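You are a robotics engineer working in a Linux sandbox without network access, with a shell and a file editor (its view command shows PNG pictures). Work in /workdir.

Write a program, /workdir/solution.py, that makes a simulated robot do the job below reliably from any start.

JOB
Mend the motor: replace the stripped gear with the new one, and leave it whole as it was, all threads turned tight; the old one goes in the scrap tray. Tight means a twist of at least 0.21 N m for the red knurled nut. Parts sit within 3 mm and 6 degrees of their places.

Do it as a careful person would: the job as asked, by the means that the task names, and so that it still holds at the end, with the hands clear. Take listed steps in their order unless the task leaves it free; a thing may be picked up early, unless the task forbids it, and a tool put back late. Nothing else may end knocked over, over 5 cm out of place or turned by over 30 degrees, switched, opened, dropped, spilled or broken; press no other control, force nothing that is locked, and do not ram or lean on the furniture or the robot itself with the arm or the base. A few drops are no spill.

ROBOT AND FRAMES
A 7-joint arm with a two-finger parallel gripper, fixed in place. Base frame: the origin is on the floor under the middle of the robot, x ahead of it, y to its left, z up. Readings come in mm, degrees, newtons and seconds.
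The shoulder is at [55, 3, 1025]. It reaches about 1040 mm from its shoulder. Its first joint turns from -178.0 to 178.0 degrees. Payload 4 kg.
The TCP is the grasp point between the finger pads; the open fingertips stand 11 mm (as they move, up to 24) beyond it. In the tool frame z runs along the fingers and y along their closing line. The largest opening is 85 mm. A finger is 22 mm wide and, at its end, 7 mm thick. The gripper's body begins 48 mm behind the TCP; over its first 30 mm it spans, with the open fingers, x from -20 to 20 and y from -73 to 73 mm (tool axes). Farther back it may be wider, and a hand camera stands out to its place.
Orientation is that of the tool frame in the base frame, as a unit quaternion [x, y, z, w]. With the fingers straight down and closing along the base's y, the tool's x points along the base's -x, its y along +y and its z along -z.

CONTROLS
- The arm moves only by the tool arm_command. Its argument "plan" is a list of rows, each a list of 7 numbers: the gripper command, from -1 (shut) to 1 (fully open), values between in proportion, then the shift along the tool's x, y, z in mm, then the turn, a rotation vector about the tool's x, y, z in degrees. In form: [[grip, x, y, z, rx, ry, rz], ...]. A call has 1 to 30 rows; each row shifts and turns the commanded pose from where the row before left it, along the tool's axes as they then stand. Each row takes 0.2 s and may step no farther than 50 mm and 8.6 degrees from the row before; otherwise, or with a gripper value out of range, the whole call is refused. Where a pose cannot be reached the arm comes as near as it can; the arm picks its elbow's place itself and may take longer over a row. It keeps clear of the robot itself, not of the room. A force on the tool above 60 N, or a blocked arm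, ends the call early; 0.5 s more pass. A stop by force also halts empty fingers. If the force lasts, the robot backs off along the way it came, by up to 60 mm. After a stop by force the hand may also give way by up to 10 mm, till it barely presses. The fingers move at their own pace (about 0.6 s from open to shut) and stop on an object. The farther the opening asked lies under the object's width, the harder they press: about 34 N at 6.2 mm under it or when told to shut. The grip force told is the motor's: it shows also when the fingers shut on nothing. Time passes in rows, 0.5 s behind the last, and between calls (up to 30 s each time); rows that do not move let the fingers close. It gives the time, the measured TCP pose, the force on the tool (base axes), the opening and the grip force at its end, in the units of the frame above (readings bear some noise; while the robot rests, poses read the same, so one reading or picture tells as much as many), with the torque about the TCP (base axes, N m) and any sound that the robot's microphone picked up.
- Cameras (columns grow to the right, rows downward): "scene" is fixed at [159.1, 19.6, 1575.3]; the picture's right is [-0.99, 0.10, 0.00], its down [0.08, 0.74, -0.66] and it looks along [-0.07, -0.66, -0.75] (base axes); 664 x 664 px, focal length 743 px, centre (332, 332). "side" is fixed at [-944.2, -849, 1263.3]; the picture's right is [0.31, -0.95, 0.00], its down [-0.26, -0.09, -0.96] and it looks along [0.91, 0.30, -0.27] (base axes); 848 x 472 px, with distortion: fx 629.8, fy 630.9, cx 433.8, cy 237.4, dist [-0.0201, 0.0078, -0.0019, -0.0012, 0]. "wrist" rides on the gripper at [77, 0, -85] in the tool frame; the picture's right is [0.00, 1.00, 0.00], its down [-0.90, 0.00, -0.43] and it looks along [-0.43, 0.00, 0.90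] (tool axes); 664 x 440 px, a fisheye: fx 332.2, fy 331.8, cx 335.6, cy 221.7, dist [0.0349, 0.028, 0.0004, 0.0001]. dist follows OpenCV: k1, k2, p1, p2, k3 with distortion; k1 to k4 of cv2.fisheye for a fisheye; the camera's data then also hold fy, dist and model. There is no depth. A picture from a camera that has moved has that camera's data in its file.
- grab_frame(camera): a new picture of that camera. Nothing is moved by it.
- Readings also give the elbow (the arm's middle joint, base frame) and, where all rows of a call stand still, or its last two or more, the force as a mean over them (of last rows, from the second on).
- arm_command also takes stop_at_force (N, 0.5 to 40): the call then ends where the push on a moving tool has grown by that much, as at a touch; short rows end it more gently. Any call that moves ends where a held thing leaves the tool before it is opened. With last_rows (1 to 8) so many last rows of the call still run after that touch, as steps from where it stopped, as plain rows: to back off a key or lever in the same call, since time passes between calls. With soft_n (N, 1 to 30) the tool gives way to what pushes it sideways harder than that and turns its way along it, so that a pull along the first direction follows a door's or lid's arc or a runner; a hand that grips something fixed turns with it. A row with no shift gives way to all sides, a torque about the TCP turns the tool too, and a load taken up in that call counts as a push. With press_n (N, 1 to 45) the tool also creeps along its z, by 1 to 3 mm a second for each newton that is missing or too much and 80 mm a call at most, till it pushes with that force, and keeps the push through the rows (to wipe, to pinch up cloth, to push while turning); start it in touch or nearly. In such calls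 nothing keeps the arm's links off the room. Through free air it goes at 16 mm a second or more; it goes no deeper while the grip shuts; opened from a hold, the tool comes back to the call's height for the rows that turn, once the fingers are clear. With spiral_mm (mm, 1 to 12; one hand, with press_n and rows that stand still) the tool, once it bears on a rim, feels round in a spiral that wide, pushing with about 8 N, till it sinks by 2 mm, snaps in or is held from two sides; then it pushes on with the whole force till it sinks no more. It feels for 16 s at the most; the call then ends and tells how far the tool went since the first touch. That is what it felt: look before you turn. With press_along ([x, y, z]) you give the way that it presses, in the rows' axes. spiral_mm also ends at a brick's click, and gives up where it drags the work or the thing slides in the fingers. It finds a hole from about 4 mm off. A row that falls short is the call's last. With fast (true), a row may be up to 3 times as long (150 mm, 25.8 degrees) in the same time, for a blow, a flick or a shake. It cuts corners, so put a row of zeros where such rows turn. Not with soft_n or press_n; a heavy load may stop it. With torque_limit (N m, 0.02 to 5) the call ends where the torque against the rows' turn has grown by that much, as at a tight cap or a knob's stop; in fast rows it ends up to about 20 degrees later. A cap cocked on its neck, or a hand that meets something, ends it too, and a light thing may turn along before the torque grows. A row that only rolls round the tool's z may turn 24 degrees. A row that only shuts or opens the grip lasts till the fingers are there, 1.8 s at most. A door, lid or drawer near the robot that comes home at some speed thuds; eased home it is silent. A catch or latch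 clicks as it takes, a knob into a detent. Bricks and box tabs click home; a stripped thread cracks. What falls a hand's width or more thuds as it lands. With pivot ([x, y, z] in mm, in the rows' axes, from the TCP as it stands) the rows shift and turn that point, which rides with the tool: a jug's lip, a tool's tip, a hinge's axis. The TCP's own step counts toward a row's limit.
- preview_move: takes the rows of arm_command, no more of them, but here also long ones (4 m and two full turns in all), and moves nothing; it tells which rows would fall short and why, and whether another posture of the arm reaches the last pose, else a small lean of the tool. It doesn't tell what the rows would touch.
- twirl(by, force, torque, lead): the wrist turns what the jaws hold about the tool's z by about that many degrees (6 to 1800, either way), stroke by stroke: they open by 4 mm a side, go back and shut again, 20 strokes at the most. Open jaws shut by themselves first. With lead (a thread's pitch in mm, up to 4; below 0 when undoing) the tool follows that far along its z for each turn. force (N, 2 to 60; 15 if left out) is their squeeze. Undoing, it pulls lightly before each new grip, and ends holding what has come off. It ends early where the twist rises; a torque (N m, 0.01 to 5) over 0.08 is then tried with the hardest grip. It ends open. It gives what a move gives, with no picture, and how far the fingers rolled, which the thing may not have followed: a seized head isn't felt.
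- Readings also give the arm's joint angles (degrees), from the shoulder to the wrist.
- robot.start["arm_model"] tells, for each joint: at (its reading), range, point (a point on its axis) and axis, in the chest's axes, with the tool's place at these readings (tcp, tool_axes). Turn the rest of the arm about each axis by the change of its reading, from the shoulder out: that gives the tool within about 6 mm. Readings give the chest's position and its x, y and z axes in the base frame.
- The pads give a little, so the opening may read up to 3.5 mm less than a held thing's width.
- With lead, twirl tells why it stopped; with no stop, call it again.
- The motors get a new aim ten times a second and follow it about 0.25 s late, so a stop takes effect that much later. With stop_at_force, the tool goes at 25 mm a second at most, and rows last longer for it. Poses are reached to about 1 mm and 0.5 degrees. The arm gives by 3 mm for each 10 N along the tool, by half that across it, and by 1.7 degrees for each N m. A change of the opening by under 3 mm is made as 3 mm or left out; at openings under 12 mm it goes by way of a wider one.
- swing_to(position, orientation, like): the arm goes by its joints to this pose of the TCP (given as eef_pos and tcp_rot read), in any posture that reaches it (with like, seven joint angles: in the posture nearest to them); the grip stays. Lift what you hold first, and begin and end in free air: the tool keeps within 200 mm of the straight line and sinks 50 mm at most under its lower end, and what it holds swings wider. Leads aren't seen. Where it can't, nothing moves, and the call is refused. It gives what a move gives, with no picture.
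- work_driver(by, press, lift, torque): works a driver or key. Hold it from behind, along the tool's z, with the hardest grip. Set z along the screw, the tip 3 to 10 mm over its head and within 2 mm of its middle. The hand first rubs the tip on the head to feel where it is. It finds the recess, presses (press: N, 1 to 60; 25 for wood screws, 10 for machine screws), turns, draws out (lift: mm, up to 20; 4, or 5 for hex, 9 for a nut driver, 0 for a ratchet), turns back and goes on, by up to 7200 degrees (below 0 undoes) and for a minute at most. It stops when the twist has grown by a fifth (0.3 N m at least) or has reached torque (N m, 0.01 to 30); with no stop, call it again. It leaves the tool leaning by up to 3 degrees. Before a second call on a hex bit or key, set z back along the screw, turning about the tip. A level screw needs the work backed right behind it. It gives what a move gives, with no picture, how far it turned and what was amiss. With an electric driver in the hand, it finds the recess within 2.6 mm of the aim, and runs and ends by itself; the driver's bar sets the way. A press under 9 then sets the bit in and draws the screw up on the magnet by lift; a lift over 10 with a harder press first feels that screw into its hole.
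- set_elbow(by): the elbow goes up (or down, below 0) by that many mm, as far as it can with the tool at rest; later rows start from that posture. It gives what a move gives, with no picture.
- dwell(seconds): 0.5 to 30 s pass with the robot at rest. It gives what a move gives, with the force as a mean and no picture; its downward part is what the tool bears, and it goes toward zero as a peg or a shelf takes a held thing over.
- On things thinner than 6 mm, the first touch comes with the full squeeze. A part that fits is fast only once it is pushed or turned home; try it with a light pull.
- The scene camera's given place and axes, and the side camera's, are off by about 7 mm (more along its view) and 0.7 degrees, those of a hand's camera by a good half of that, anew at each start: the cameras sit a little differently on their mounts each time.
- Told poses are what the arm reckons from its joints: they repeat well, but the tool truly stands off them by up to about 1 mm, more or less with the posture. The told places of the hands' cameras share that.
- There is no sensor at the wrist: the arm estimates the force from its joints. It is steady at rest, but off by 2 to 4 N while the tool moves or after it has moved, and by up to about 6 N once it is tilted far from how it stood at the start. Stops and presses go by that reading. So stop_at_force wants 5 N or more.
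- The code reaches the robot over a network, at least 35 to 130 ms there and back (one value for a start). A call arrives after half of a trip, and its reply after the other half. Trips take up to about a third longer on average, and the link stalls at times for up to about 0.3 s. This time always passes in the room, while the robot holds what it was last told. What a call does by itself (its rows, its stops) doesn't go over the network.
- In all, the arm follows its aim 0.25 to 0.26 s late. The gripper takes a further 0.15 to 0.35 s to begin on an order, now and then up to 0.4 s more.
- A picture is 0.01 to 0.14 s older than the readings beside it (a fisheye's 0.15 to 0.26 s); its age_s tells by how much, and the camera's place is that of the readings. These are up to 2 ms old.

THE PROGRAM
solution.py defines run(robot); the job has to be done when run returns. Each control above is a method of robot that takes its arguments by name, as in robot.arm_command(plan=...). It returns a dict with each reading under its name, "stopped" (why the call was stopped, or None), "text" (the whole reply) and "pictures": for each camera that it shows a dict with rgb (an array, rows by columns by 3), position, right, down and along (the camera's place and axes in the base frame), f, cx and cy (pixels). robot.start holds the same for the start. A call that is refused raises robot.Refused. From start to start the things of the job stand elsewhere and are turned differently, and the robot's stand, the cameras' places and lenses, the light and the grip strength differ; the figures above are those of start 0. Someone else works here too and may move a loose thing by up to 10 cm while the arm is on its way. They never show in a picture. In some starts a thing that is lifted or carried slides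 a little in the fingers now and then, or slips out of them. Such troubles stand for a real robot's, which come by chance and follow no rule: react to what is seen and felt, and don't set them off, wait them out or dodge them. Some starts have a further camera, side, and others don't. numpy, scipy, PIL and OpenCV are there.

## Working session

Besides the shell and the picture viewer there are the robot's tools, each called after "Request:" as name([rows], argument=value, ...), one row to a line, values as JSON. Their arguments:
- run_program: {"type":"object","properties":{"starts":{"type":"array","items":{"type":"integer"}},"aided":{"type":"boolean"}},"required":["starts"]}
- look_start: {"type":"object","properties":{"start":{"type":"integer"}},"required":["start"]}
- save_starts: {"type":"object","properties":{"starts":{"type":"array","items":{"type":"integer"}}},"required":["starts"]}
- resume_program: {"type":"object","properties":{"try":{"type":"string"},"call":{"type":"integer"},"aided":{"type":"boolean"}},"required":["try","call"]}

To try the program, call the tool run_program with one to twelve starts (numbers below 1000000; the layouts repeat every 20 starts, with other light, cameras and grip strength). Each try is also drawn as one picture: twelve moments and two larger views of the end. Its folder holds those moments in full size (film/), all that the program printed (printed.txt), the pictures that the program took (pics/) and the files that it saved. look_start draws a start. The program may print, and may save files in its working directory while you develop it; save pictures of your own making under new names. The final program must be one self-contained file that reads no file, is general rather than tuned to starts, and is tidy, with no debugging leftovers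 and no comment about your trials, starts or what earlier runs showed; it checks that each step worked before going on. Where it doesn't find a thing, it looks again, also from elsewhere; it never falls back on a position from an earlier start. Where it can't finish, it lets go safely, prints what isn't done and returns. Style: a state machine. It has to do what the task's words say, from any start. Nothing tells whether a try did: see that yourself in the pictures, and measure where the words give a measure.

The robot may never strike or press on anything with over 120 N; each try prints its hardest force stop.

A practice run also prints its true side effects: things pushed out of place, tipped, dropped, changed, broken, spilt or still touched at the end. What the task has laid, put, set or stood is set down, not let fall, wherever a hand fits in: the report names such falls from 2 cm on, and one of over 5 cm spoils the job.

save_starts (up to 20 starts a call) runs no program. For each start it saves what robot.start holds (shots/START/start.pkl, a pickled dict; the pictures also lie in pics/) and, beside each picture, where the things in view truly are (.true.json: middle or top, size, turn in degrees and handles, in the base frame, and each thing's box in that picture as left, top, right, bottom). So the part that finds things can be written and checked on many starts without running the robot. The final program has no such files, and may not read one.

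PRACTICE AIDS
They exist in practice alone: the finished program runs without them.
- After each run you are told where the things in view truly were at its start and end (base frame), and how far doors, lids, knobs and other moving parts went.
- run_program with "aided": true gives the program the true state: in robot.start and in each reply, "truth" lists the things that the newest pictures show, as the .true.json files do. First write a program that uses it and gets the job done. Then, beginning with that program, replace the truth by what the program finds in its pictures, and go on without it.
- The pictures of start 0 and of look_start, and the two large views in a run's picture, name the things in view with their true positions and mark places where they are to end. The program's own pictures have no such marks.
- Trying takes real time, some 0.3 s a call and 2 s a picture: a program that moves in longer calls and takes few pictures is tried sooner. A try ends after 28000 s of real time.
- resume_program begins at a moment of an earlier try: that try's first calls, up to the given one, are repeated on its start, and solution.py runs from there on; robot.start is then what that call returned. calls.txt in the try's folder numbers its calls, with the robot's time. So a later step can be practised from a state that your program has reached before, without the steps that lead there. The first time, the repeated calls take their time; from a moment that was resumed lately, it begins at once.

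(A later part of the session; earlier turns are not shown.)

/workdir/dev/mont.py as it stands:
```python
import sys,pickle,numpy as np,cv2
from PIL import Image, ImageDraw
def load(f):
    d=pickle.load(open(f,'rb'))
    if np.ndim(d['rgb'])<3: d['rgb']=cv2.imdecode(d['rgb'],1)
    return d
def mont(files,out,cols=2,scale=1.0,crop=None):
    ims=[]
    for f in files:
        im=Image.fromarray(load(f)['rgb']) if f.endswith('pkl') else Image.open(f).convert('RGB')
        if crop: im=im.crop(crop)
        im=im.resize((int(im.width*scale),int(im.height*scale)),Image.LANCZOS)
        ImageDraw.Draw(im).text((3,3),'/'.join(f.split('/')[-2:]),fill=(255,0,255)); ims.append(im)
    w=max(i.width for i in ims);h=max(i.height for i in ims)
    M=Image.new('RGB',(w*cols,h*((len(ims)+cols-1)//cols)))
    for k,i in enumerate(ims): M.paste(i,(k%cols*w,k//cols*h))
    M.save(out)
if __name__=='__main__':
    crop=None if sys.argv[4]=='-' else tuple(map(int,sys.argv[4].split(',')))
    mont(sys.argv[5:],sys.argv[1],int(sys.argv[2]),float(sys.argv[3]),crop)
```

Request:
run_program(starts=[14,15,16,17,18,19,21,22,28,29,32,33], aided=true)

```text
start 14: the program ran to its end; ended at 714 s after 422 calls; force stops 0; side effects: none; picture: runs/011_start14/film.png
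truly, at the start (base frame, mm): new gear middle [451.0, -393.0, 748.0], turned 165.0 degrees; gear middle [418.0, -568.0, 812.0], turned -135.0 degrees; gear middle [456.0, -530.0, 812.0], turned -135.0 degrees; black retaining plate middle [421.0, -533.0, 828.0], turned -135.0 degrees; brass axle sleeve middle [426.0, -538.0, 844.0], turned -135.0 degrees; red knurled nut middle [426.0, -538.0, 859.0], turned -135.0 degrees; stripped gear middle [404.0, -516.0, 812.0], turned -135.0 degrees; scrap tray top [554.0, -439.0, 746.0], turned -135.0 degrees; green driver board middle [203.0, -738.0, 761.0], turned -45.0 degrees
truly, at the end (base frame, mm): new gear middle [405.0, -516.0, 812.0], turned -178.0 degrees; gear middle [418.0, -568.0, 812.0], turned -135.0 degrees; gear middle [456.0, -530.0, 812.0], turned -135.0 degrees; black retaining plate middle [421.0, -533.0, 828.0], turned -135.0 degrees; brass axle sleeve middle [427.0, -538.0, 844.0], turned 176.0 degrees; red knurled nut middle [426.0, -538.0, 859.0], turned -180.0 degrees; stripped gear middle [556.0, -439.0, 752.0], turned 44.0 degrees; scrap tray top [554.0, -439.0, 746.0], turned -135.0 degrees; scrap tray middle [554.0, -439.0, 756.0], turned -135.0 degrees; red lead plug middle [671.0, -356.0, 748.0], turned -135.0 degrees; red rig lead middle [605.0, -239.0, 745.0]; red lead plug middle [722.0, -305.0, 748.0], turned -135.0 degrees; leaflet middle [619.0, -713.0, 875.0], turned -134.0 degrees; yellow lead plug middle [766.0, -260.0, 748.0], turned -135.0 degrees; yellow rig lead middle [701.0, -144.0, 745.0]; yellow lead plug middle [817.0, -209.0, 748.0], turned -135.0 degrees
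129 GRASP: the retaining plate slipped out of the fingers
141 PARK: the retaining plate slipped out of the fingers
158 GRASP: the stripped gear slipped out of the fingers
193 GRASP: the fingers missed the new gear
216 GRASP: the new gear slipped out of the fingers
349 GRASP: the red nut slipped out of the fingers
422 The motor is mended: new gear in, nut tight, stripped gear in the scrap tray.

start 15: the program ran to its end; ended at 513 s after 311 calls; force stops 0; side effects: hub worn was dropped, not set down; picture: runs/011_start15/film.png
truly, at the start (base frame, mm): new gear middle [388.0, -615.0, 748.0], turned 110.0 degrees; gear middle [277.0, -568.0, 812.0], turned -135.0 degrees; gear middle [315.0, -530.0, 812.0], turned -135.0 degrees; black retaining plate middle [279.0, -533.0, 828.0], turned -135.0 degrees; brass axle sleeve middle [285.0, -538.0, 844.0], turned -135.0 degrees; red knurled nut middle [285.0, -538.0, 859.0], turned -135.0 degrees; stripped gear middle [263.0, -516.0, 812.0], turned -135.0 degrees; scrap tray top [412.0, -439.0, 746.0], turned -135.0 degrees; red rig lead middle [464.0, -239.0, 745.0]; yellow rig lead middle [560.0, -144.0, 745.0]; red lead plug middle [580.0, -305.0, 748.0], turned -135.0 degrees; red lead plug middle [529.0, -356.0, 748.0], turned -135.0 degrees; yellow lead plug middle [625.0, -260.0, 748.0], turned -135.0 degrees; scrap tray middle [412.0, -439.0, 756.0], turned -135.0 degrees
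truly, at the end (base frame, mm): new gear middle [388.0, -615.0, 748.0], turned 110.0 degrees; gear middle [277.0, -568.0, 812.0], turned -135.0 degrees; gear middle [315.0, -530.0, 812.0], turned -135.0 degrees; black retaining plate middle [110.0, -492.0, 750.0], turned -134.0 degrees; brass axle sleeve middle [253.0, -446.0, 750.0], turned -133.0 degrees; red knurled nut middle [202.0, -463.0, 749.0], turned 110.0 degrees; stripped gear middle [345.0, -470.0, 762.0], turned 39.0 degrees; scrap tray top [412.0, -439.0, 746.0], turned -135.0 degrees; scrap tray middle [412.0, -439.0, 756.0], turned -135.0 degrees; red lead plug middle [529.0, -356.0, 748.0], turned -135.0 degrees; leaflet middle [487.0, -735.0, 875.0], turned -133.0 degrees; red rig lead middle [464.0, -239.0, 745.0]; red lead plug middle [580.0, -305.0, 748.0], turned -135.0 degrees; yellow lead plug middle [625.0, -260.0, 748.0], turned -135.0 degrees; green driver board middle [61.0, -738.0, 761.0], turned -45.0 degrees; yellow rig lead middle [560.0, -144.0, 745.0]
92 PARK: the red nut slipped out of the fingers
109 PARK: the brass sleeve slipped out of the fingers
126 GRASP: the retaining plate slipped out of the fingers
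157 SCRAP: the stripped gear slipped out of the fingers
280 GRASP: the fingers were stopped above the stripped gear
311 NOT DONE: the stripped gear is not known to be in the scrap tray
311 NOT DONE: the new gear is not known to be on the motor
311 NOT DONE: the retaining plate is not known to be on the motor
311 NOT DONE: the brass sleeve is not known to be on the motor
311 NOT DONE: the red nut is not known to be on the motor and tight

start 16: the program ran to its end; ended at 718 s after 463 calls; force stops 0; side effects: none; picture: runs/011_start16/film.png
truly, at the start (base frame, mm): new gear middle [262.0, -618.0, 748.0], turned -91.0 degrees; gear middle [206.0, -568.0, 812.0], turned -135.0 degrees; gear middle [244.0, -530.0, 812.0], turned -135.0 degrees; black retaining plate middle [209.0, -533.0, 828.0], turned -135.0 degrees; brass axle sleeve middle [214.0, -538.0, 844.0], turned -135.0 degrees; red knurled nut middle [214.0, -538.0, 859.0], turned -135.0 degrees; stripped gear middle [192.0, -516.0, 812.0], turned -135.0 degrees; scrap tray top [341.0, -439.0, 746.0], turned -135.0 degrees; scrap tray middle [341.0, -439.0, 756.0], turned -135.0 degrees; red rig lead middle [393.0, -239.0, 745.0]; red lead plug middle [459.0, -356.0, 748.0], turned -135.0 degrees
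truly, at the end (base frame, mm): new gear middle [193.0, -516.0, 812.0], turned 104.0 degrees; gear middle [206.0, -568.0, 812.0], turned -135.0 degrees; gear middle [244.0, -530.0, 812.0], turned -135.0 degrees; black retaining plate middle [212.0, -546.0, 828.0], turned -14.0 degrees; brass axle sleeve middle [215.0, -539.0, 844.0], turned 178.0 degrees; red knurled nut middle [214.0, -538.0, 859.0], turned 70.0 degrees; stripped gear middle [341.0, -439.0, 752.0], turned -136.0 degrees; scrap tray top [341.0, -439.0, 746.0], turned -135.0 degrees; scrap tray middle [341.0, -439.0, 756.0], turned -135.0 degrees; red lead plug middle [459.0, -356.0, 748.0], turned -135.0 degrees; red rig lead middle [393.0, -239.0, 745.0]; red lead plug middle [510.0, -305.0, 748.0], turned -135.0 degrees; leaflet middle [427.0, -736.0, 875.0], turned -135.0 degrees; yellow lead plug middle [554.0, -260.0, 748.0], turned -135.0 degrees; yellow rig lead middle [489.0, -144.0, 745.0]; yellow lead plug middle [605.0, -209.0, 748.0], turned -135.0 degrees
137 PARK: the retaining plate slipped out of the fingers
215 INSTALL: the retaining plate slipped out of the fingers
237 GRASP: the retaining plate slipped out of the fingers
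287 GRASP: the retaining plate slipped out of the fingers
303 GRASP: the retaining plate slipped out of the fingers
384 GRASP: the fingers missed the red nut
463 The motor is mended: new gear in, nut tight, stripped gear in the scrap tray.

start 17: the program ran to its end; ended at 634 s after 401 calls; force stops 0; side effects: hub worn was dropped, not set down; picture: runs/011_start17/film.png
truly, at the start (base frame, mm): new gear middle [216.0, -731.0, 748.0], turned 125.0 degrees; gear middle [242.0, -603.0, 812.0], turned -135.0 degrees; gear middle [280.0, -565.0, 812.0], turned -135.0 degrees; black retaining plate middle [244.0, -568.0, 828.0], turned -135.0 degrees; brass axle sleeve middle [250.0, -573.0, 844.0], turned -135.0 degrees; red knurled nut middle [250.0, -573.0, 859.0], turned -135.0 degrees; stripped gear middle [228.0, -552.0, 812.0], turned -135.0 degrees; scrap tray top [377.0, -474.0, 746.0], turned -135.0 degrees; scrap tray middle [377.0, -474.0, 756.0], turned -135.0 degrees
truly, at the end (base frame, mm): new gear middle [228.0, -552.0, 812.0], turned -67.0 degrees; gear middle [242.0, -604.0, 812.0], turned -135.0 degrees; gear middle [280.0, -565.0, 812.0], turned -135.0 degrees; black retaining plate middle [244.0, -568.0, 828.0], turned -135.0 degrees; brass axle sleeve middle [250.0, -574.0, 844.0], turned 179.0 degrees; red knurled nut middle [250.0, -573.0, 859.0], turned 0.0 degrees; stripped gear middle [379.0, -470.0, 752.0], turned -136.0 degrees; scrap tray top [377.0, -474.0, 746.0], turned -135.0 degrees; scrap tray middle [377.0, -474.0, 756.0], turned -135.0 degrees; red lead plug middle [494.0, -391.0, 748.0], turned -135.0 degrees; red rig lead middle [429.0, -275.0, 745.0]; red lead plug middle [545.0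, -340.0, 748.0], turned -135.0 degrees; leaflet middle [416.0, -742.0, 875.0], turned -135.0 degrees; yellow lead plug middle [590.0, -295.0, 748.0], turned -135.0 degrees; yellow rig lead middle [524.0, -179.0, 745.0]; yellow lead plug middle [640.0, -244.0, 748.0], turned -135.0 degrees
134 GRASP: the retaining plate slipped out of the fingers
173 SCRAP: the stripped gear slipped out of the fingers
195 PARK: the new gear slipped out of the fingers
323 GRASP: the red nut slipped out of the fingers
401 The motor is mended: new gear in, nut tight, stripped gear in the scrap tray.

start 18: the program ran to its end; ended at 407 s after 276 calls; force stops 0; side effects: none; picture: runs/011_start18/film.png
truly, at the start (base frame, mm): new gear middle [106.0, -709.0, 748.0], turned 142.0 degrees; gear middle [206.0, -639.0, 812.0], turned -135.0 degrees; gear middle [244.0, -601.0, 812.0], turned -135.0 degrees; black retaining plate middle [209.0, -603.0, 828.0], turned -135.0 degrees; brass axle sleeve middle [214.0, -609.0, 844.0], turned -135.0 degrees; red knurled nut middle [214.0, -609.0, 859.0], turned -135.0 degrees; stripped gear middle [192.0, -587.0, 812.0], turned -135.0 degrees; scrap tray top [342.0, -510.0, 746.0], turned -135.0 degrees
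truly, at the end (base frame, mm): new gear middle [149.0, -540.0, 751.0], turned -51.0 degrees; gear middle [206.0, -639.0, 812.0], turned -135.0 degrees; gear middle [244.0, -601.0, 812.0], turned -135.0 degrees; black retaining plate middle [176.0, -519.0, 754.0], turned -153.0 degrees; brass axle sleeve middle [84.0, -568.0, 750.0], turned -135.0 degrees; red knurled nut middle [119.0, -510.0, 749.0], turned 77.0 degrees; stripped gear middle [343.0, -510.0, 752.0], turned -135.0 degrees; scrap tray top [342.0, -510.0, 746.0], turned -135.0 degrees; scrap tray middle [342.0, -510.0, 756.0], turned -135.0 degrees; leaflet middle [368.0, -762.0, 875.0], turned -137.0 degrees; green driver board middle [-9.0, -808.0, 761.0], turned -45.0 degrees; red lead plug middle [459.0, -426.0, 748.0], turned -135.0 degrees; red rig lead middle [393.0, -310.0, 745.0]; black interface board middle [-71.0, -870.0, 761.0], turned -45.0 degrees; board rest middle [-69.0, -873.0, 749.0], turned -135.0 degrees; red lead plug middle [510.0, -375.0, 748.0], turned -135.0 degrees
98 PARK: the red nut slipped out of the fingers
136 PARK: the retaining plate slipped out of the fingers
195 GRASP: the new gear slipped out of the fingers
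235 INSTALL: the new gear slipped out of the fingers
251 GRASP: the fingers were stopped above the new gear
261 GRASP: the fingers were stopped above the new gear
271 GRASP: the fingers were stopped above the new gear
276 NOT DONE: the new gear is not known to be on the motor
276 NOT DONE: the retaining plate is not known to be on the motor
276 NOT DONE: the brass sleeve is not known to be on the motor
276 NOT DONE: the red nut is not known to be on the motor and tight
276 NOT DONE: the stripped gear is not known to be in the scrap tray

start 19: the program ran to its end; ended at 690 s after 449 calls; force stops 0; side effects: none; picture: runs/011_start19/film.png
truly, at the start (base frame, mm): new gear middle [177.0, -544.0, 748.0], turned 63.0 degrees; gear middle [312.0, -533.0, 812.0], turned -135.0 degrees; gear middle [350.0, -495.0, 812.0], turned -135.0 degrees; black retaining plate middle [315.0, -497.0, 828.0], turned -135.0 degrees; brass axle sleeve middle [320.0, -503.0, 844.0], turned -135.0 degrees; red knurled nut middle [320.0, -503.0, 859.0], turned -135.0 degrees; stripped gear middle [298.0, -481.0, 812.0], turned -135.0 degrees; scrap tray top [448.0, -404.0, 746.0], turned -135.0 degrees
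truly, at the end (base frame, mm): new gear middle [298.0, -481.0, 812.0], turned 63.0 degrees; gear middle [312.0, -533.0, 812.0], turned -135.0 degrees; gear middle [350.0, -495.0, 812.0], turned -135.0 degrees; black retaining plate middle [315.0, -498.0, 828.0], turned -134.0 degrees; brass axle sleeve middle [321.0, -503.0, 844.0], turned -90.0 degrees; red knurled nut middle [320.0, -503.0, 859.0], turned 38.0 degrees; stripped gear middle [447.0, -404.0, 752.0], turned 44.0 degrees; scrap tray top [448.0, -404.0, 746.0], turned -135.0 degrees; scrap tray middle [448.0, -404.0, 756.0], turned -135.0 degrees; red lead plug middle [565.0, -320.0, 748.0], turned -135.0 degrees; red rig lead middle [499.0, -204.0, 745.0]; red lead plug middle [616.0, -269.0, 748.0], turned -135.0 degrees; leaflet middle [496.0, -673.0, 875.0], turned -135.0 degrees; yellow lead plug middle [660.0, -225.0, 748.0], turned -135.0 degrees; yellow rig lead middle [595.0, -109.0, 745.0]; yellow lead plug middle [711.0, -174.0, 748.0], turned -135.0 degrees
94 UNSCREW: the red nut slipped out of the fingers
111 PARK: the red nut slipped out of the fingers
233 GRASP: the retaining plate slipped out of the fingers
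251 GRASP: the retaining plate slipped out of the fingers
268 INSTALL: the retaining plate slipped out of the fingers
449 The motor is mended: new gear in, nut tight, stripped gear in the scrap tray.

start 21: the program ran to its end; ended at 649 s after 377 calls; force stops 0; side effects: hub worn was dropped, not set down; picture: runs/011_start21/film.png
truly, at the start (base frame, mm): new gear middle [271.0, -786.0, 748.0], turned -4.0 degrees; gear middle [241.0, -674.0, 812.0], turned -135.0 degrees; gear middle [279.0, -636.0, 812.0], turned -135.0 degrees; black retaining plate middle [244.0, -639.0, 828.0], turned -135.0 degrees; brass axle sleeve middle [249.0, -644.0, 844.0], turned -135.0 degrees; red knurled nut middle [249.0, -644.0, 859.0], turned -135.0 degrees; stripped gear middle [228.0, -622.0, 812.0], turned -135.0 degrees; scrap tray top [143.0, -578.0, 746.0], turned -135.0 degrees; yellow rig lead middle [524.0, -250.0, 745.0]; red rig lead middle [429.0, -345.0, 745.0]
truly, at the end (base frame, mm): new gear middle [228.0, -622.0, 812.0], turned -4.0 degrees; gear middle [241.0, -674.0, 812.0], turned -135.0 degrees; gear middle [279.0, -636.0, 812.0], turned -135.0 degrees; black retaining plate middle [245.0, -639.0, 828.0], turned -135.0 degrees; brass axle sleeve middle [249.0, -645.0, 844.0], turned -128.0 degrees; red knurled nut middle [249.0, -644.0, 859.0], turned 73.0 degrees; stripped gear middle [111.0, -585.0, 752.0], turned 52.0 degrees; scrap tray top [141.0, -577.0, 746.0], turned -135.0 degrees; scrap tray middle [141.0, -577.0, 756.0], turned -135.0 degrees; green driver board middle [26.0, -844.0, 761.0], turned -45.0 degrees; black interface board middle [-36.0, -906.0, 761.0], turned -45.0 degrees; board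 rest middle [-34.0, -908.0, 749.0], turned -135.0 degrees; leaflet middle [445.0, -840.0, 875.0], turned -133.0 degrees; red rig lead middle [429.0, -345.0, 745.0]; red lead plug middle [494.0, -462.0, 748.0], turned -135.0 degrees
165 SCRAP: the stripped gear slipped out of the fingers
377 The motor is mended: new gear in, nut tight, stripped gear in the scrap tray.

start 22: the program ran to its end; ended at 632 s after 426 calls; force stops 0; side effects: none; picture: runs/011_start22/film.png
truly, at the start (base frame, mm): new gear middle [340.0, -610.0, 748.0], turned -17.0 degrees; gear middle [241.0, -603.0, 812.0], turned -135.0 degrees; gear middle [279.0, -565.0, 812.0], turned -135.0 degrees; black retaining plate middle [244.0, -568.0, 828.0], turned -135.0 degrees; brass axle sleeve middle [249.0, -574.0, 844.0], turned -135.0 degrees; red knurled nut middle [249.0, -574.0, 859.0], turned -135.0 degrees; stripped gear middle [228.0, -552.0, 812.0], turned -135.0 degrees; scrap tray top [377.0, -475.0, 746.0], turned -135.0 degrees; red rig lead middle [429.0, -275.0, 745.0]; scrap tray middle [377.0, -475.0, 756.0], turned -135.0 degrees
truly, at the end (base frame, mm): new gear middle [228.0, -552.0, 812.0], turned -9.0 degrees; gear middle [241.0, -603.0, 812.0], turned -135.0 degrees; gear middle [279.0, -565.0, 812.0], turned -135.0 degrees; black retaining plate middle [244.0, -569.0, 828.0], turned -135.0 degrees; brass axle sleeve middle [249.0, -573.0, 844.0], turned 179.0 degrees; red knurled nut middle [249.0, -574.0, 859.0], turned 130.0 degrees; stripped gear middle [377.0, -474.0, 752.0], turned -135.0 degrees; scrap tray top [377.0, -475.0, 746.0], turned -135.0 degrees; scrap tray middle [377.0, -475.0, 756.0], turned -135.0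 degrees; red lead plug middle [494.0, -391.0, 748.0], turned -135.0 degrees; red rig lead middle [429.0, -275.0, 745.0]; leaflet middle [417.0, -741.0, 875.0], turned -136.0 degrees; red lead plug middle [545.0, -340.0, 748.0], turned -135.0 degrees; yellow lead plug middle [589.0, -296.0, 748.0], turned -135.0 degrees; yellow rig lead middle [524.0, -179.0, 745.0]; yellow lead plug middle [640.0, -245.0, 748.0], turned -135.0 degrees
95 PARK: the red nut slipped out of the fingers
138 PARK: the retaining plate slipped out of the fingers
202 GRASP: the fingers missed the new gear
222 GRASP: the new gear slipped out of the fingers
335 GRASP: the red nut slipped out of the fingers
352 GRASP: the red nut slipped out of the fingers
426 The motor is mended: new gear in, nut tight, stripped gear in the scrap tray.

start 28: the program ran to its end; ended at 856 s after 590 calls; force stops 0; side effects: hub nut on the floor; picture: runs/011_start28/film.png
truly, at the start (base frame, mm): new gear middle [675.0, -378.0, 748.0], turned -86.0 degrees; gear middle [648.0, -256.0, 812.0], turned -90.0 degrees; gear middle [648.0, -202.0, 812.0], turned -90.0 degrees; black retaining plate middle [624.0, -229.0, 828.0], turned -90.0 degrees; brass axle sleeve middle [632.0, -229.0, 844.0], turned -90.0 degrees; red knurled nut middle [632.0, -229.0, 859.0], turned -90.0 degrees; stripped gear middle [601.0, -229.0, 812.0], turned -90.0 degrees; scrap tray top [652.0, -69.0, 746.0], turned -90.0 degrees; scrap tray middle [652.0, -69.0, 756.0], turned -90.0 degrees; red rig lead middle [547.0, 109.0, 745.0]; red lead plug middle [676.0, 73.0, 748.0], turned -90.0 degrees
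truly, at the end (base frame, mm): new gear middle [601.0, -229.0, 812.0], turned 75.0 degrees; gear middle [648.0, -256.0, 812.0], turned -90.0 degrees; gear middle [648.0, -202.0, 812.0], turned -90.0 degrees; black retaining plate middle [625.0, -229.0, 828.0], turned -91.0 degrees; brass axle sleeve middle [632.0, -229.0, 844.0], turned -33.0 degrees; red knurled nut middle [131.0, -263.0, 7.0], turned -124.0 degrees; stripped gear middle [653.0, -69.0, 752.0], turned -90.0 degrees; scrap tray top [652.0, -69.0, 746.0], turned -90.0 degrees; scrap tray middle [652.0, -69.0, 756.0], turned -90.0 degrees; leaflet middle [861.0, -229.0, 875.0], turned -94.0 degrees; green driver board middle [615.0, -528.0, 761.0], turned 0.0 degrees; red lead plug middle [676.0, 73.0, 748.0], turned -90.0 degrees; red rig lead middle [547.0, 109.0, 745.0]; red lead plug middle [676.0, 145.0, 748.0], turned -90.0 degrees; black interface board middle [615.0, -616.0, 761.0], turned 0.0 degrees; board rest middle [618.0, -616.0, 749.0], turned -90.0 degrees
97 PARK: the red nut slipped out of the fingers
119 PARK: the brass sleeve slipped out of the fingers
137 GRASP: the retaining plate slipped out of the fingers
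197 GRASP: the new gear slipped out of the fingers
214 PARK: the new gear slipped out of the fingers
265 GRASP: the retaining plate slipped out of the fingers
284 GRASP: the retaining plate slipped out of the fingers
303 GRASP: the retaining plate slipped out of the fingers
380 GRASP: the red nut slipped out of the fingers
397 INSTALL: the red nut slipped out of the fingers
422 LOCATE: the red nut is nowhere to be seen
446 LOCATE: the red nut is nowhere to be seen
470 LOCATE: the red nut is nowhere to be seen
494 LOCATE: the red nut is nowhere to be seen
518 LOCATE: the red nut is nowhere to be seen
542 LOCATE: the red nut is nowhere to be seen
566 LOCATE: the red nut is nowhere to be seen
590 LOCATE: the red nut is nowhere to be seen
590 NOT DONE: the red nut is not known to be on the motor and tight
590 NOT DONE: the stripped gear is not known to be in the scrap tray

start 29: the program ran to its end; ended at 585 s after 395 calls; force stops 0; side effects: none; picture: runs/011_start29/film.png
truly, at the start (base frame, mm): new gear middle [500.0, -391.0, 748.0], turned 166.0 degrees; gear middle [598.0, -306.0, 812.0], turned -90.0 degrees; gear middle [598.0, -252.0, 812.0], turned -90.0 degrees; black retaining plate middle [574.0, -279.0, 828.0], turned -90.0 degrees; brass axle sleeve middle [582.0, -279.0, 844.0], turned -90.0 degrees; red knurled nut middle [582.0, -279.0, 859.0], turned -90.0 degrees; stripped gear middle [551.0, -279.0, 812.0], turned -90.0 degrees; scrap tray top [602.0, -119.0, 746.0], turned -90.0 degrees; scrap tray middle [602.0, -119.0, 756.0], turned -90.0 degrees; leaflet middle [845.0, -274.0, 875.0], turned -83.0 degrees; red lead plug middle [626.0, 23.0, 748.0], turned -90.0 degrees; red rig lead middle [497.0, 59.0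, 745.0]
truly, at the end (base frame, mm): new gear middle [551.0, -279.0, 812.0], turned 100.0 degrees; gear middle [598.0, -306.0, 812.0], turned -90.0 degrees; gear middle [598.0, -252.0, 812.0], turned -90.0 degrees; black retaining plate middle [575.0, -278.0, 828.0], turned -90.0 degrees; brass axle sleeve middle [583.0, -278.0, 844.0], turned -121.0 degrees; red knurled nut middle [582.0, -279.0, 859.0], turned 44.0 degrees; stripped gear middle [602.0, -119.0, 752.0], turned -90.0 degrees; scrap tray top [602.0, -119.0, 746.0], turned -90.0 degrees; scrap tray middle [602.0, -119.0, 756.0], turned -90.0 degrees; red lead plug middle [626.0, 23.0, 748.0], turned -90.0 degrees; red rig lead middle [497.0, 59.0, 745.0]; red lead plug middle [626.0, 95.0, 748.0], turned -90.0 degrees; leaflet middle [845.0, -274.0, 875.0], turned -83.0 degrees; yellow lead plug middle [626.0, 158.0, 748.0], turned -90.0 degrees; yellow rig lead middle [497.0, 194.0, 745.0]; yellow lead plug middle [626.0, 230.0, 748.0], turned -90.0 degrees
190 INSTALL: the new gear slipped out of the fingers
283 GRASP: the brass sleeve slipped out of the fingers
395 The motor is mended: new gear in, nut tight, stripped gear in the scrap tray.

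start 32: the program ran to its end; ended at 803 s after 483 calls; force stops 0; side effects: none; picture: runs/011_start32/film.png
truly, at the start (base frame, mm): new gear middle [86.0, -463.0, 748.0], turned 146.0 degrees; gear middle [277.0, -427.0, 812.0], turned -135.0 degrees; gear middle [315.0, -389.0, 812.0], turned -135.0 degrees; black retaining plate middle [279.0, -391.0, 828.0], turned -135.0 degrees; brass axle sleeve middle [285.0, -397.0, 844.0], turned -135.0 degrees; red knurled nut middle [285.0, -397.0, 859.0], turned -135.0 degrees; stripped gear middle [263.0, -375.0, 812.0], turned -135.0 degrees; scrap tray top [412.0, -298.0, 746.0], turned -135.0 degrees; green driver board middle [61.0, -596.0, 761.0], turned -45.0 degrees
truly, at the end (base frame, mm): new gear middle [263.0, -375.0, 812.0], turned -153.0 degrees; gear middle [277.0, -427.0, 812.0], turned -135.0 degrees; gear middle [315.0, -389.0, 812.0], turned -135.0 degrees; black retaining plate middle [280.0, -392.0, 828.0], turned -135.0 degrees; brass axle sleeve middle [285.0, -397.0, 844.0], turned -90.0 degrees; red knurled nut middle [285.0, -397.0, 859.0], turned 76.0 degrees; stripped gear middle [413.0, -297.0, 752.0], turned -135.0 degrees; scrap tray top [412.0, -298.0, 746.0], turned -135.0 degrees; scrap tray middle [412.0, -298.0, 756.0], turned -135.0 degrees; red lead plug middle [529.0, -214.0, 748.0], turned -135.0 degrees; red rig lead middle [464.0, -98.0, 745.0]; red lead plug middle [580.0, -163.0, 748.0], turned -135.0 degrees; leaflet middle [482.0, -596.0, 875.0], turned -136.0 degrees; yellow lead plug middle [625.0, -119.0, 748.0], turned -135.0 degrees; yellow rig lead middle [560.0, -2.0, 745.0]; yellow lead plug middle [676.0, -68.0, 748.0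], turned -135.0 degrees
200 INSTALL: the rows must be a list of 1 to 30 entries
253 GRASP: the fingers missed the retaining plate
482 The motor is mended: new gear in, nut tight, stripped gear in the scrap tray.

start 33: the program ran to its end; ended at 720 s after 445 calls; force stops 0; side effects: none; picture: runs/011_start33/film.png
truly, at the start (base frame, mm): new gear middle [129.0, -604.0, 748.0], turned 125.0 degrees; gear middle [241.0, -533.0, 812.0], turned -135.0 degrees; gear middle [279.0, -495.0, 812.0], turned -135.0 degrees; black retaining plate middle [244.0, -497.0, 828.0], turned -135.0 degrees; brass axle sleeve middle [250.0, -503.0, 844.0], turned -135.0 degrees; red knurled nut middle [250.0, -503.0, 859.0], turned -135.0 degrees; stripped gear middle [228.0, -481.0, 812.0], turned -135.0 degrees; scrap tray top [135.0, -438.0, 746.0], turned -122.0 degrees; red lead plug middle [494.0, -320.0, 748.0], turned -135.0 degrees; red lead plug middle [545.0, -269.0, 748.0], turned -135.0 degrees; red rig lead middle [429.0, -204.0, 745.0]; yellow lead plug middle [589.0, -225.0, 748.0], turned -135.0 degrees; yellow rig lead middle [524.0, -108.0, 745.0]; yellow lead plug middle [640.0, -174.0, 748.0], turned -135.0 degrees
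truly, at the end (base frame, mm): new gear middle [144.0, -896.0, 748.0], turned 127.0 degrees; gear middle [241.0, -533.0, 812.0], turned -135.0 degrees; gear middle [279.0, -495.0, 812.0], turned -135.0 degrees; black retaining plate middle [264.0, -278.0, 750.0], turned -135.0 degrees; brass axle sleeve middle [289.0, -373.0, 750.0], turned -135.0 degrees; red knurled nut middle [220.0, -363.0, 749.0], turned 95.0 degrees; stripped gear middle [134.0, -437.0, 752.0], turned -123.0 degrees; scrap tray top [135.0, -438.0, 746.0], turned -122.0 degrees; scrap tray middle [135.0, -438.0, 756.0], turned -122.0 degrees; leaflet middle [444.0, -689.0, 875.0], turned -127.0 degrees; green driver board middle [26.0, -702.0, 761.0], turned -45.0 degrees; red lead plug middle [494.0, -320.0, 748.0], turned -135.0 degrees; red rig lead middle [429.0, -204.0, 745.0]; red lead plug middle [545.0, -269.0, 748.0], turned -135.0 degrees; black interface board middle [-36.0, -764.0, 761.0], turned -45.0 degrees; board rest middle [-34.0, -766.0, 749.0], turned -135.0 degrees
189 INSTALL: the new gear slipped out of the fingers
214 LOCATE: the new gear is nowhere to be seen
238 LOCATE: the new gear is nowhere to be seen
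262 LOCATE: the new gear is nowhere to be seen
289 LOCATE: the new gear is nowhere to be seen
313 LOCATE: the new gear is nowhere to be seen
340 LOCATE: the new gear is nowhere to be seen
367 LOCATE: the new gear is nowhere to be seen
394 LOCATE: the new gear is nowhere to be seen
421 LOCATE: the new gear is nowhere to be seen
445 LOCATE: the new gear is nowhere to be seen
445 NOT DONE: the new gear is not known to be on the motor
445 NOT DONE: the retaining plate is not known to be on the motor
445 NOT DONE: the brass sleeve is not known to be on the motor
445 NOT DONE: the red nut is not known to be on the motor and tight
445 NOT DONE: the stripped gear is not known to be in the scrap tray
```

```bash
cd /workdir; grep -H DROP runs/011_*/log.txt | sed -E 's/runs.011_start//; s/.log.txt:DROP//; s/\.0//g; s/row [0-9]+ //' | awk '{print}' ; grep -H -B3 "rows must" runs/011_start32/log.txt | cut -c1-220
```

```text
14 stripped gear tcp [-22, 22, 113] landed ([-24, 22, 64], 'r 33', 'tilt', 0)
14 new gear tcp [76, 214, 173] landed ([76, 213, -0], 'r 227', 'tilt', 0)
15 red nut tcp [-90, 81, 172] landed ([-84, 74, 0], 'r 112', 'tilt', 0)
15 brass sleeve tcp [-40, 120, 173] landed ([-33, 91, 1], 'r 97', 'tilt', 0)
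15 retaining plate tcp [-0, -0, 173] landed ([-0, -0, 79], 'r 0', 'tilt', 0)
15 stripped gear tcp [127, 98, 173] landed ([59, 67, 14], 'r 90', 'tilt', 127)
16 retaining plate tcp [-170, 40, 173] landed ([-205, 22, 0], 'r 207', 'tilt', 0)
16 retaining plate tcp [-0, 1, 173] landed ([-116, 12, 0], 'r 117', 'tilt', 0)
16 retaining plate tcp [-117, 12, 173] landed ([-94, 14, 7], 'r 95', 'tilt', 10)
16 retaining plate tcp [-191, 20, 173] landed ([-190, 20, 0], 'r 191', 'tilt', 0)
16 retaining plate tcp [-190, 19, 173] landed ([-191, 21, 0], 'r 192', 'tilt', 0)
17 retaining plate tcp [-0, -0, 136] landed ([-1, 0, 78], 'r 1', 'tilt', 0)
17 stripped gear tcp [127, 100, 50] landed ([129, 104, 4], 'r 166', 'tilt', 0)
17 new gear tcp [-42, 195, 173] landed ([-150, -42, -0], 'r 156', 'tilt', 0)
17 red nut tcp [-91, 80, 173] landed ([-91, 79, -0], 'r 121', 'tilt', 0)
18 red nut tcp [-90, 89, 49] landed ([-90, 91, 0], 'r 128', 'tilt', 0)
18 retaining plate tcp [-40, 171, 173] landed ([-35, 82, 5], 'r 89', 'tilt', 12)
18 new gear tcp [-105, -99, 174] landed ([-110, -102, 0], 'r 150', 'tilt', 0)
18 new gear tcp [-24, 21, 172] landed ([-66, 68, 3], 'r 95', 'tilt', 8)
19 red nut tcp [1, 0, 172] landed ([0, -0, 122], 'r 0', 'tilt', 0)
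19 red nut tcp [-90, 90, 173] landed ([-91, 90, 1], 'r 128', 'tilt', 0)
19 retaining plate tcp [-41, 170, 173] landed ([-40, 169, 2], 'r 174', 'tilt', 0)
19 retaining plate tcp [-41, 170, 173] landed ([-41, 169, 2], 'r 174', 'tilt', 0)
19 retaining plate tcp [-0, 0, 173] landed ([-28, 99, 2], 'r 103', 'tilt', 0)
21 stripped gear tcp [-107, 66, 173] landed ([-138, 59, 4], 'r 150', 'tilt', 180)
22 red nut tcp [-89, 80, 171] landed ([-93, 83, -0], 'r 125', 'tilt', 0)
22 retaining plate tcp [-169, 29, 54] landed ([-169, 31, 0], 'r 172', 'tilt', 0)
22 new gear tcp [22, 165, 173] landed ([22, 162, -0], 'r 163', 'tilt', 0)
22 red nut tcp [-94, 82, 173] landed ([-95, 83, -0], 'r 126', 'tilt', 0)
22 red nut tcp [-95, 83, 173] landed ([-95, 82, -0], 'r 126', 'tilt', 0)
28 red nut tcp [-120, -9, 50] landed ([-121, -10, 0], 'r 122', 'tilt', 0)
28 brass sleeve tcp [-110, 51, 51] landed ([-111, 53, 1], 'r 123', 'tilt', 0)
28 new gear tcp [42, -145, 173] landed ([42, -147, 0], 'r 153', 'tilt', 0)
28 new gear tcp [-161, 103, 173] landed ([-96, -94, 0], 'r 135', 'tilt', 180)
28 retaining plate tcp [-139, -102, 57] landed ([-139, -101, 1], 'r 172', 'tilt', 0)
29 new gear tcp [-30, -0, 173] landed ([-128, -169, -0], 'r 212', 'tilt', 180)
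29 brass sleeve tcp [-111, 71, 173] landed ([-108, 71, 0], 'r 129', 'tilt', 0)
29 red nut tcp [0, -0, 143] landed ([-0, -0, 119], 'r 0', 'tilt', 0)
33 new gear tcp [-22, 22, 173] landed ([-106, -393, 0], 'r 407', 'tilt', 0)
runs/011_start32/log.txt-   199 arm 2  352.6 [86.6, -462.4, 793.8] F [1.1, 1.3, -1.0] Tz -0.06 w 38.9 j -16 118  HELD [-0.9, -0.0, 23.3] y146 t0
runs/011_start32/log.txt-   200 arm 7  354.8 [86.7, -462.5, 915.1] F [0.9, 0.8, -0.5] Tz -0.08 w 38.9 j -20 122  HELD [-0.8, -0.2, 23.6] y146 t0
runs/011_start32/log.txt-STATE install ('new gear', 'MOTOR') tries 1 cpu 13
runs/011_start32/log.txt:PRINT INSTALL: the rows must be a list of 1 to 30 entries
```

```bash
cd /workdir; grep -h "held thing left" runs/011_start14/log.txt runs/011_start28/log.txt | sed -E 's/F \[.*Tz//; s/: the held thing left the tool; the commande//' | cut -c1-200; awk '($1+0)>0{n=$1+0} n>=392 && n<=399' runs/011_start28/log.txt | cut -c1-200; python dev/mont.py /tmp/m.png 3 0.66 - $(ls runs/011_start15/p*.pkl | awk -F'/p' '$2+0>158' | sed -n '1p;2p;3p') $(ls runs/011_start18/p*.pkl | awk -F'/p' '$2+0>236' | sed -n '1p;2p;3p') $(ls runs/011_start33/p*.pkl | awk -F'/p' '$2+0>190' | sed -n '2p;3p;4p')
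```

```text
   129 arm 6  239.3 [427.8, -538.8, 873.2]  -0.01 w 11.5 j 12 -164 stopped in row 6 HELD [1.7, -0.0, 53.2] y-135 t0
   141 arm 4  255.6 [266.6, -578.6, 915.4]  -0.12 w 0.0 j 12 -149 stopped in row 4 HELD [10.4, -13.1, 173.4] y-133 t0 heard: thud
   349 arm 2  541.7 [340.1, -446.8, 795.2]  -0.12 w 0.0 j -53 115 stopped in row 2 HELD [0.0, -1.1, 53.7] y-129 t0
   137 arm 2  244.8 [632.1, -229.0, 914.5]  0.0 w 0.0 j 3 -157 stopped in row 2 HELD [0.4, 0.1, 94.5] y-91 t0
   265 arm 2  409.4 [491.5, -330.3, 798.3]  0.04 w 0.0 j 11 -135 stopped in row 2 HELD [-1.3, 0.1, 56.3] y-90 t0
   303 arm 6  449.3 [492.3, -331.9, 902.0]  0.07 w 0.0 j 13 -135 stopped in row 6 HELD [-2.0, 0.9, 160.0] y-90 t0 heard: thud
   380 arm 6  544.8 [511.3, -240.8, 818.8]  0.03 w 0.0 j 14 -149 stopped in row 2 HELD [-0.9, 0.9, 77.3] y156 t0
   397 arm 30  563.6 [526.8, -240.8, 914.5]  0.06 w 13.1 j 7 -121 stopped in row 5 HELD [54.7, 33.2, 164.3] y-22 t79 heard: thud
   392 arm 1  558.1 [512.0, -241.4, 766.9] F [1.3, -0.2, 1.1] Tz 0.0 w 30.7 j 14 -147  
   394 PIC wrist
 > see_in_hand (Grip([-0.2, -0.0, 25.5] y0.0 d0.0 False)) -> Grip([-0.3, 0.1, 25.5] y0.0 d-0.4 True) 
   395 arm 2  560.4 [512.7, -241.6, 795.6] F [0.0, 1.1, -2.2] Tz 0.0 w 30.7 j 15 -147  HELD [0.7, 0.6, 25.1] y157 t1
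   396 arm 6  562.2 [511.8, -241.3, 914.9] F [1.1, 1.0, -1.5] Tz -0.02 w 30.7 j 17 -150  HELD [-0.1, 1.4, 24.4] y157 t1
STATE install ('red nut', 'MOTOR') tries 3 cpu 20
   397 arm 30  563.6 [526.8, -240.8, 914.5] F [0.1, -0.7, 0.8] Tz 0.06 w 13.1 j 7 -121 stopped in row 5: the held thing left the tool; the commande HELD [54.7, 33.2, 164.3] y-22 t79 heard: thud
PRINT INSTALL: the red nut slipped out of the fingers
STATE recover ('red nut', 'MOTOR') tries 4 cpu 20
   398 arm 1  565.0 [526.7, -240.4, 914.2] F [1.1, 0.4, 0.1] Tz 0.11 w 40.8 j 7 -121   heard: thud, thud
STATE locate ('red nut', 'MOTOR') tries 4 cpu 20
 > plan (red nut, S([526.8, -240.8, 741.4] y-151.8 s0.00)) -> ([526.8, -240.8, 766.9], 187.6, 0, 13.2) TRUE ([127.0, -217.0, 18.5], 175.0, 90)
   399 arm 3  566.2 [526.7, -240.8, 914.8] F [-0.3, -0.6, -1.1] Tz 0.09 w 70.1 j 13 -139  
```

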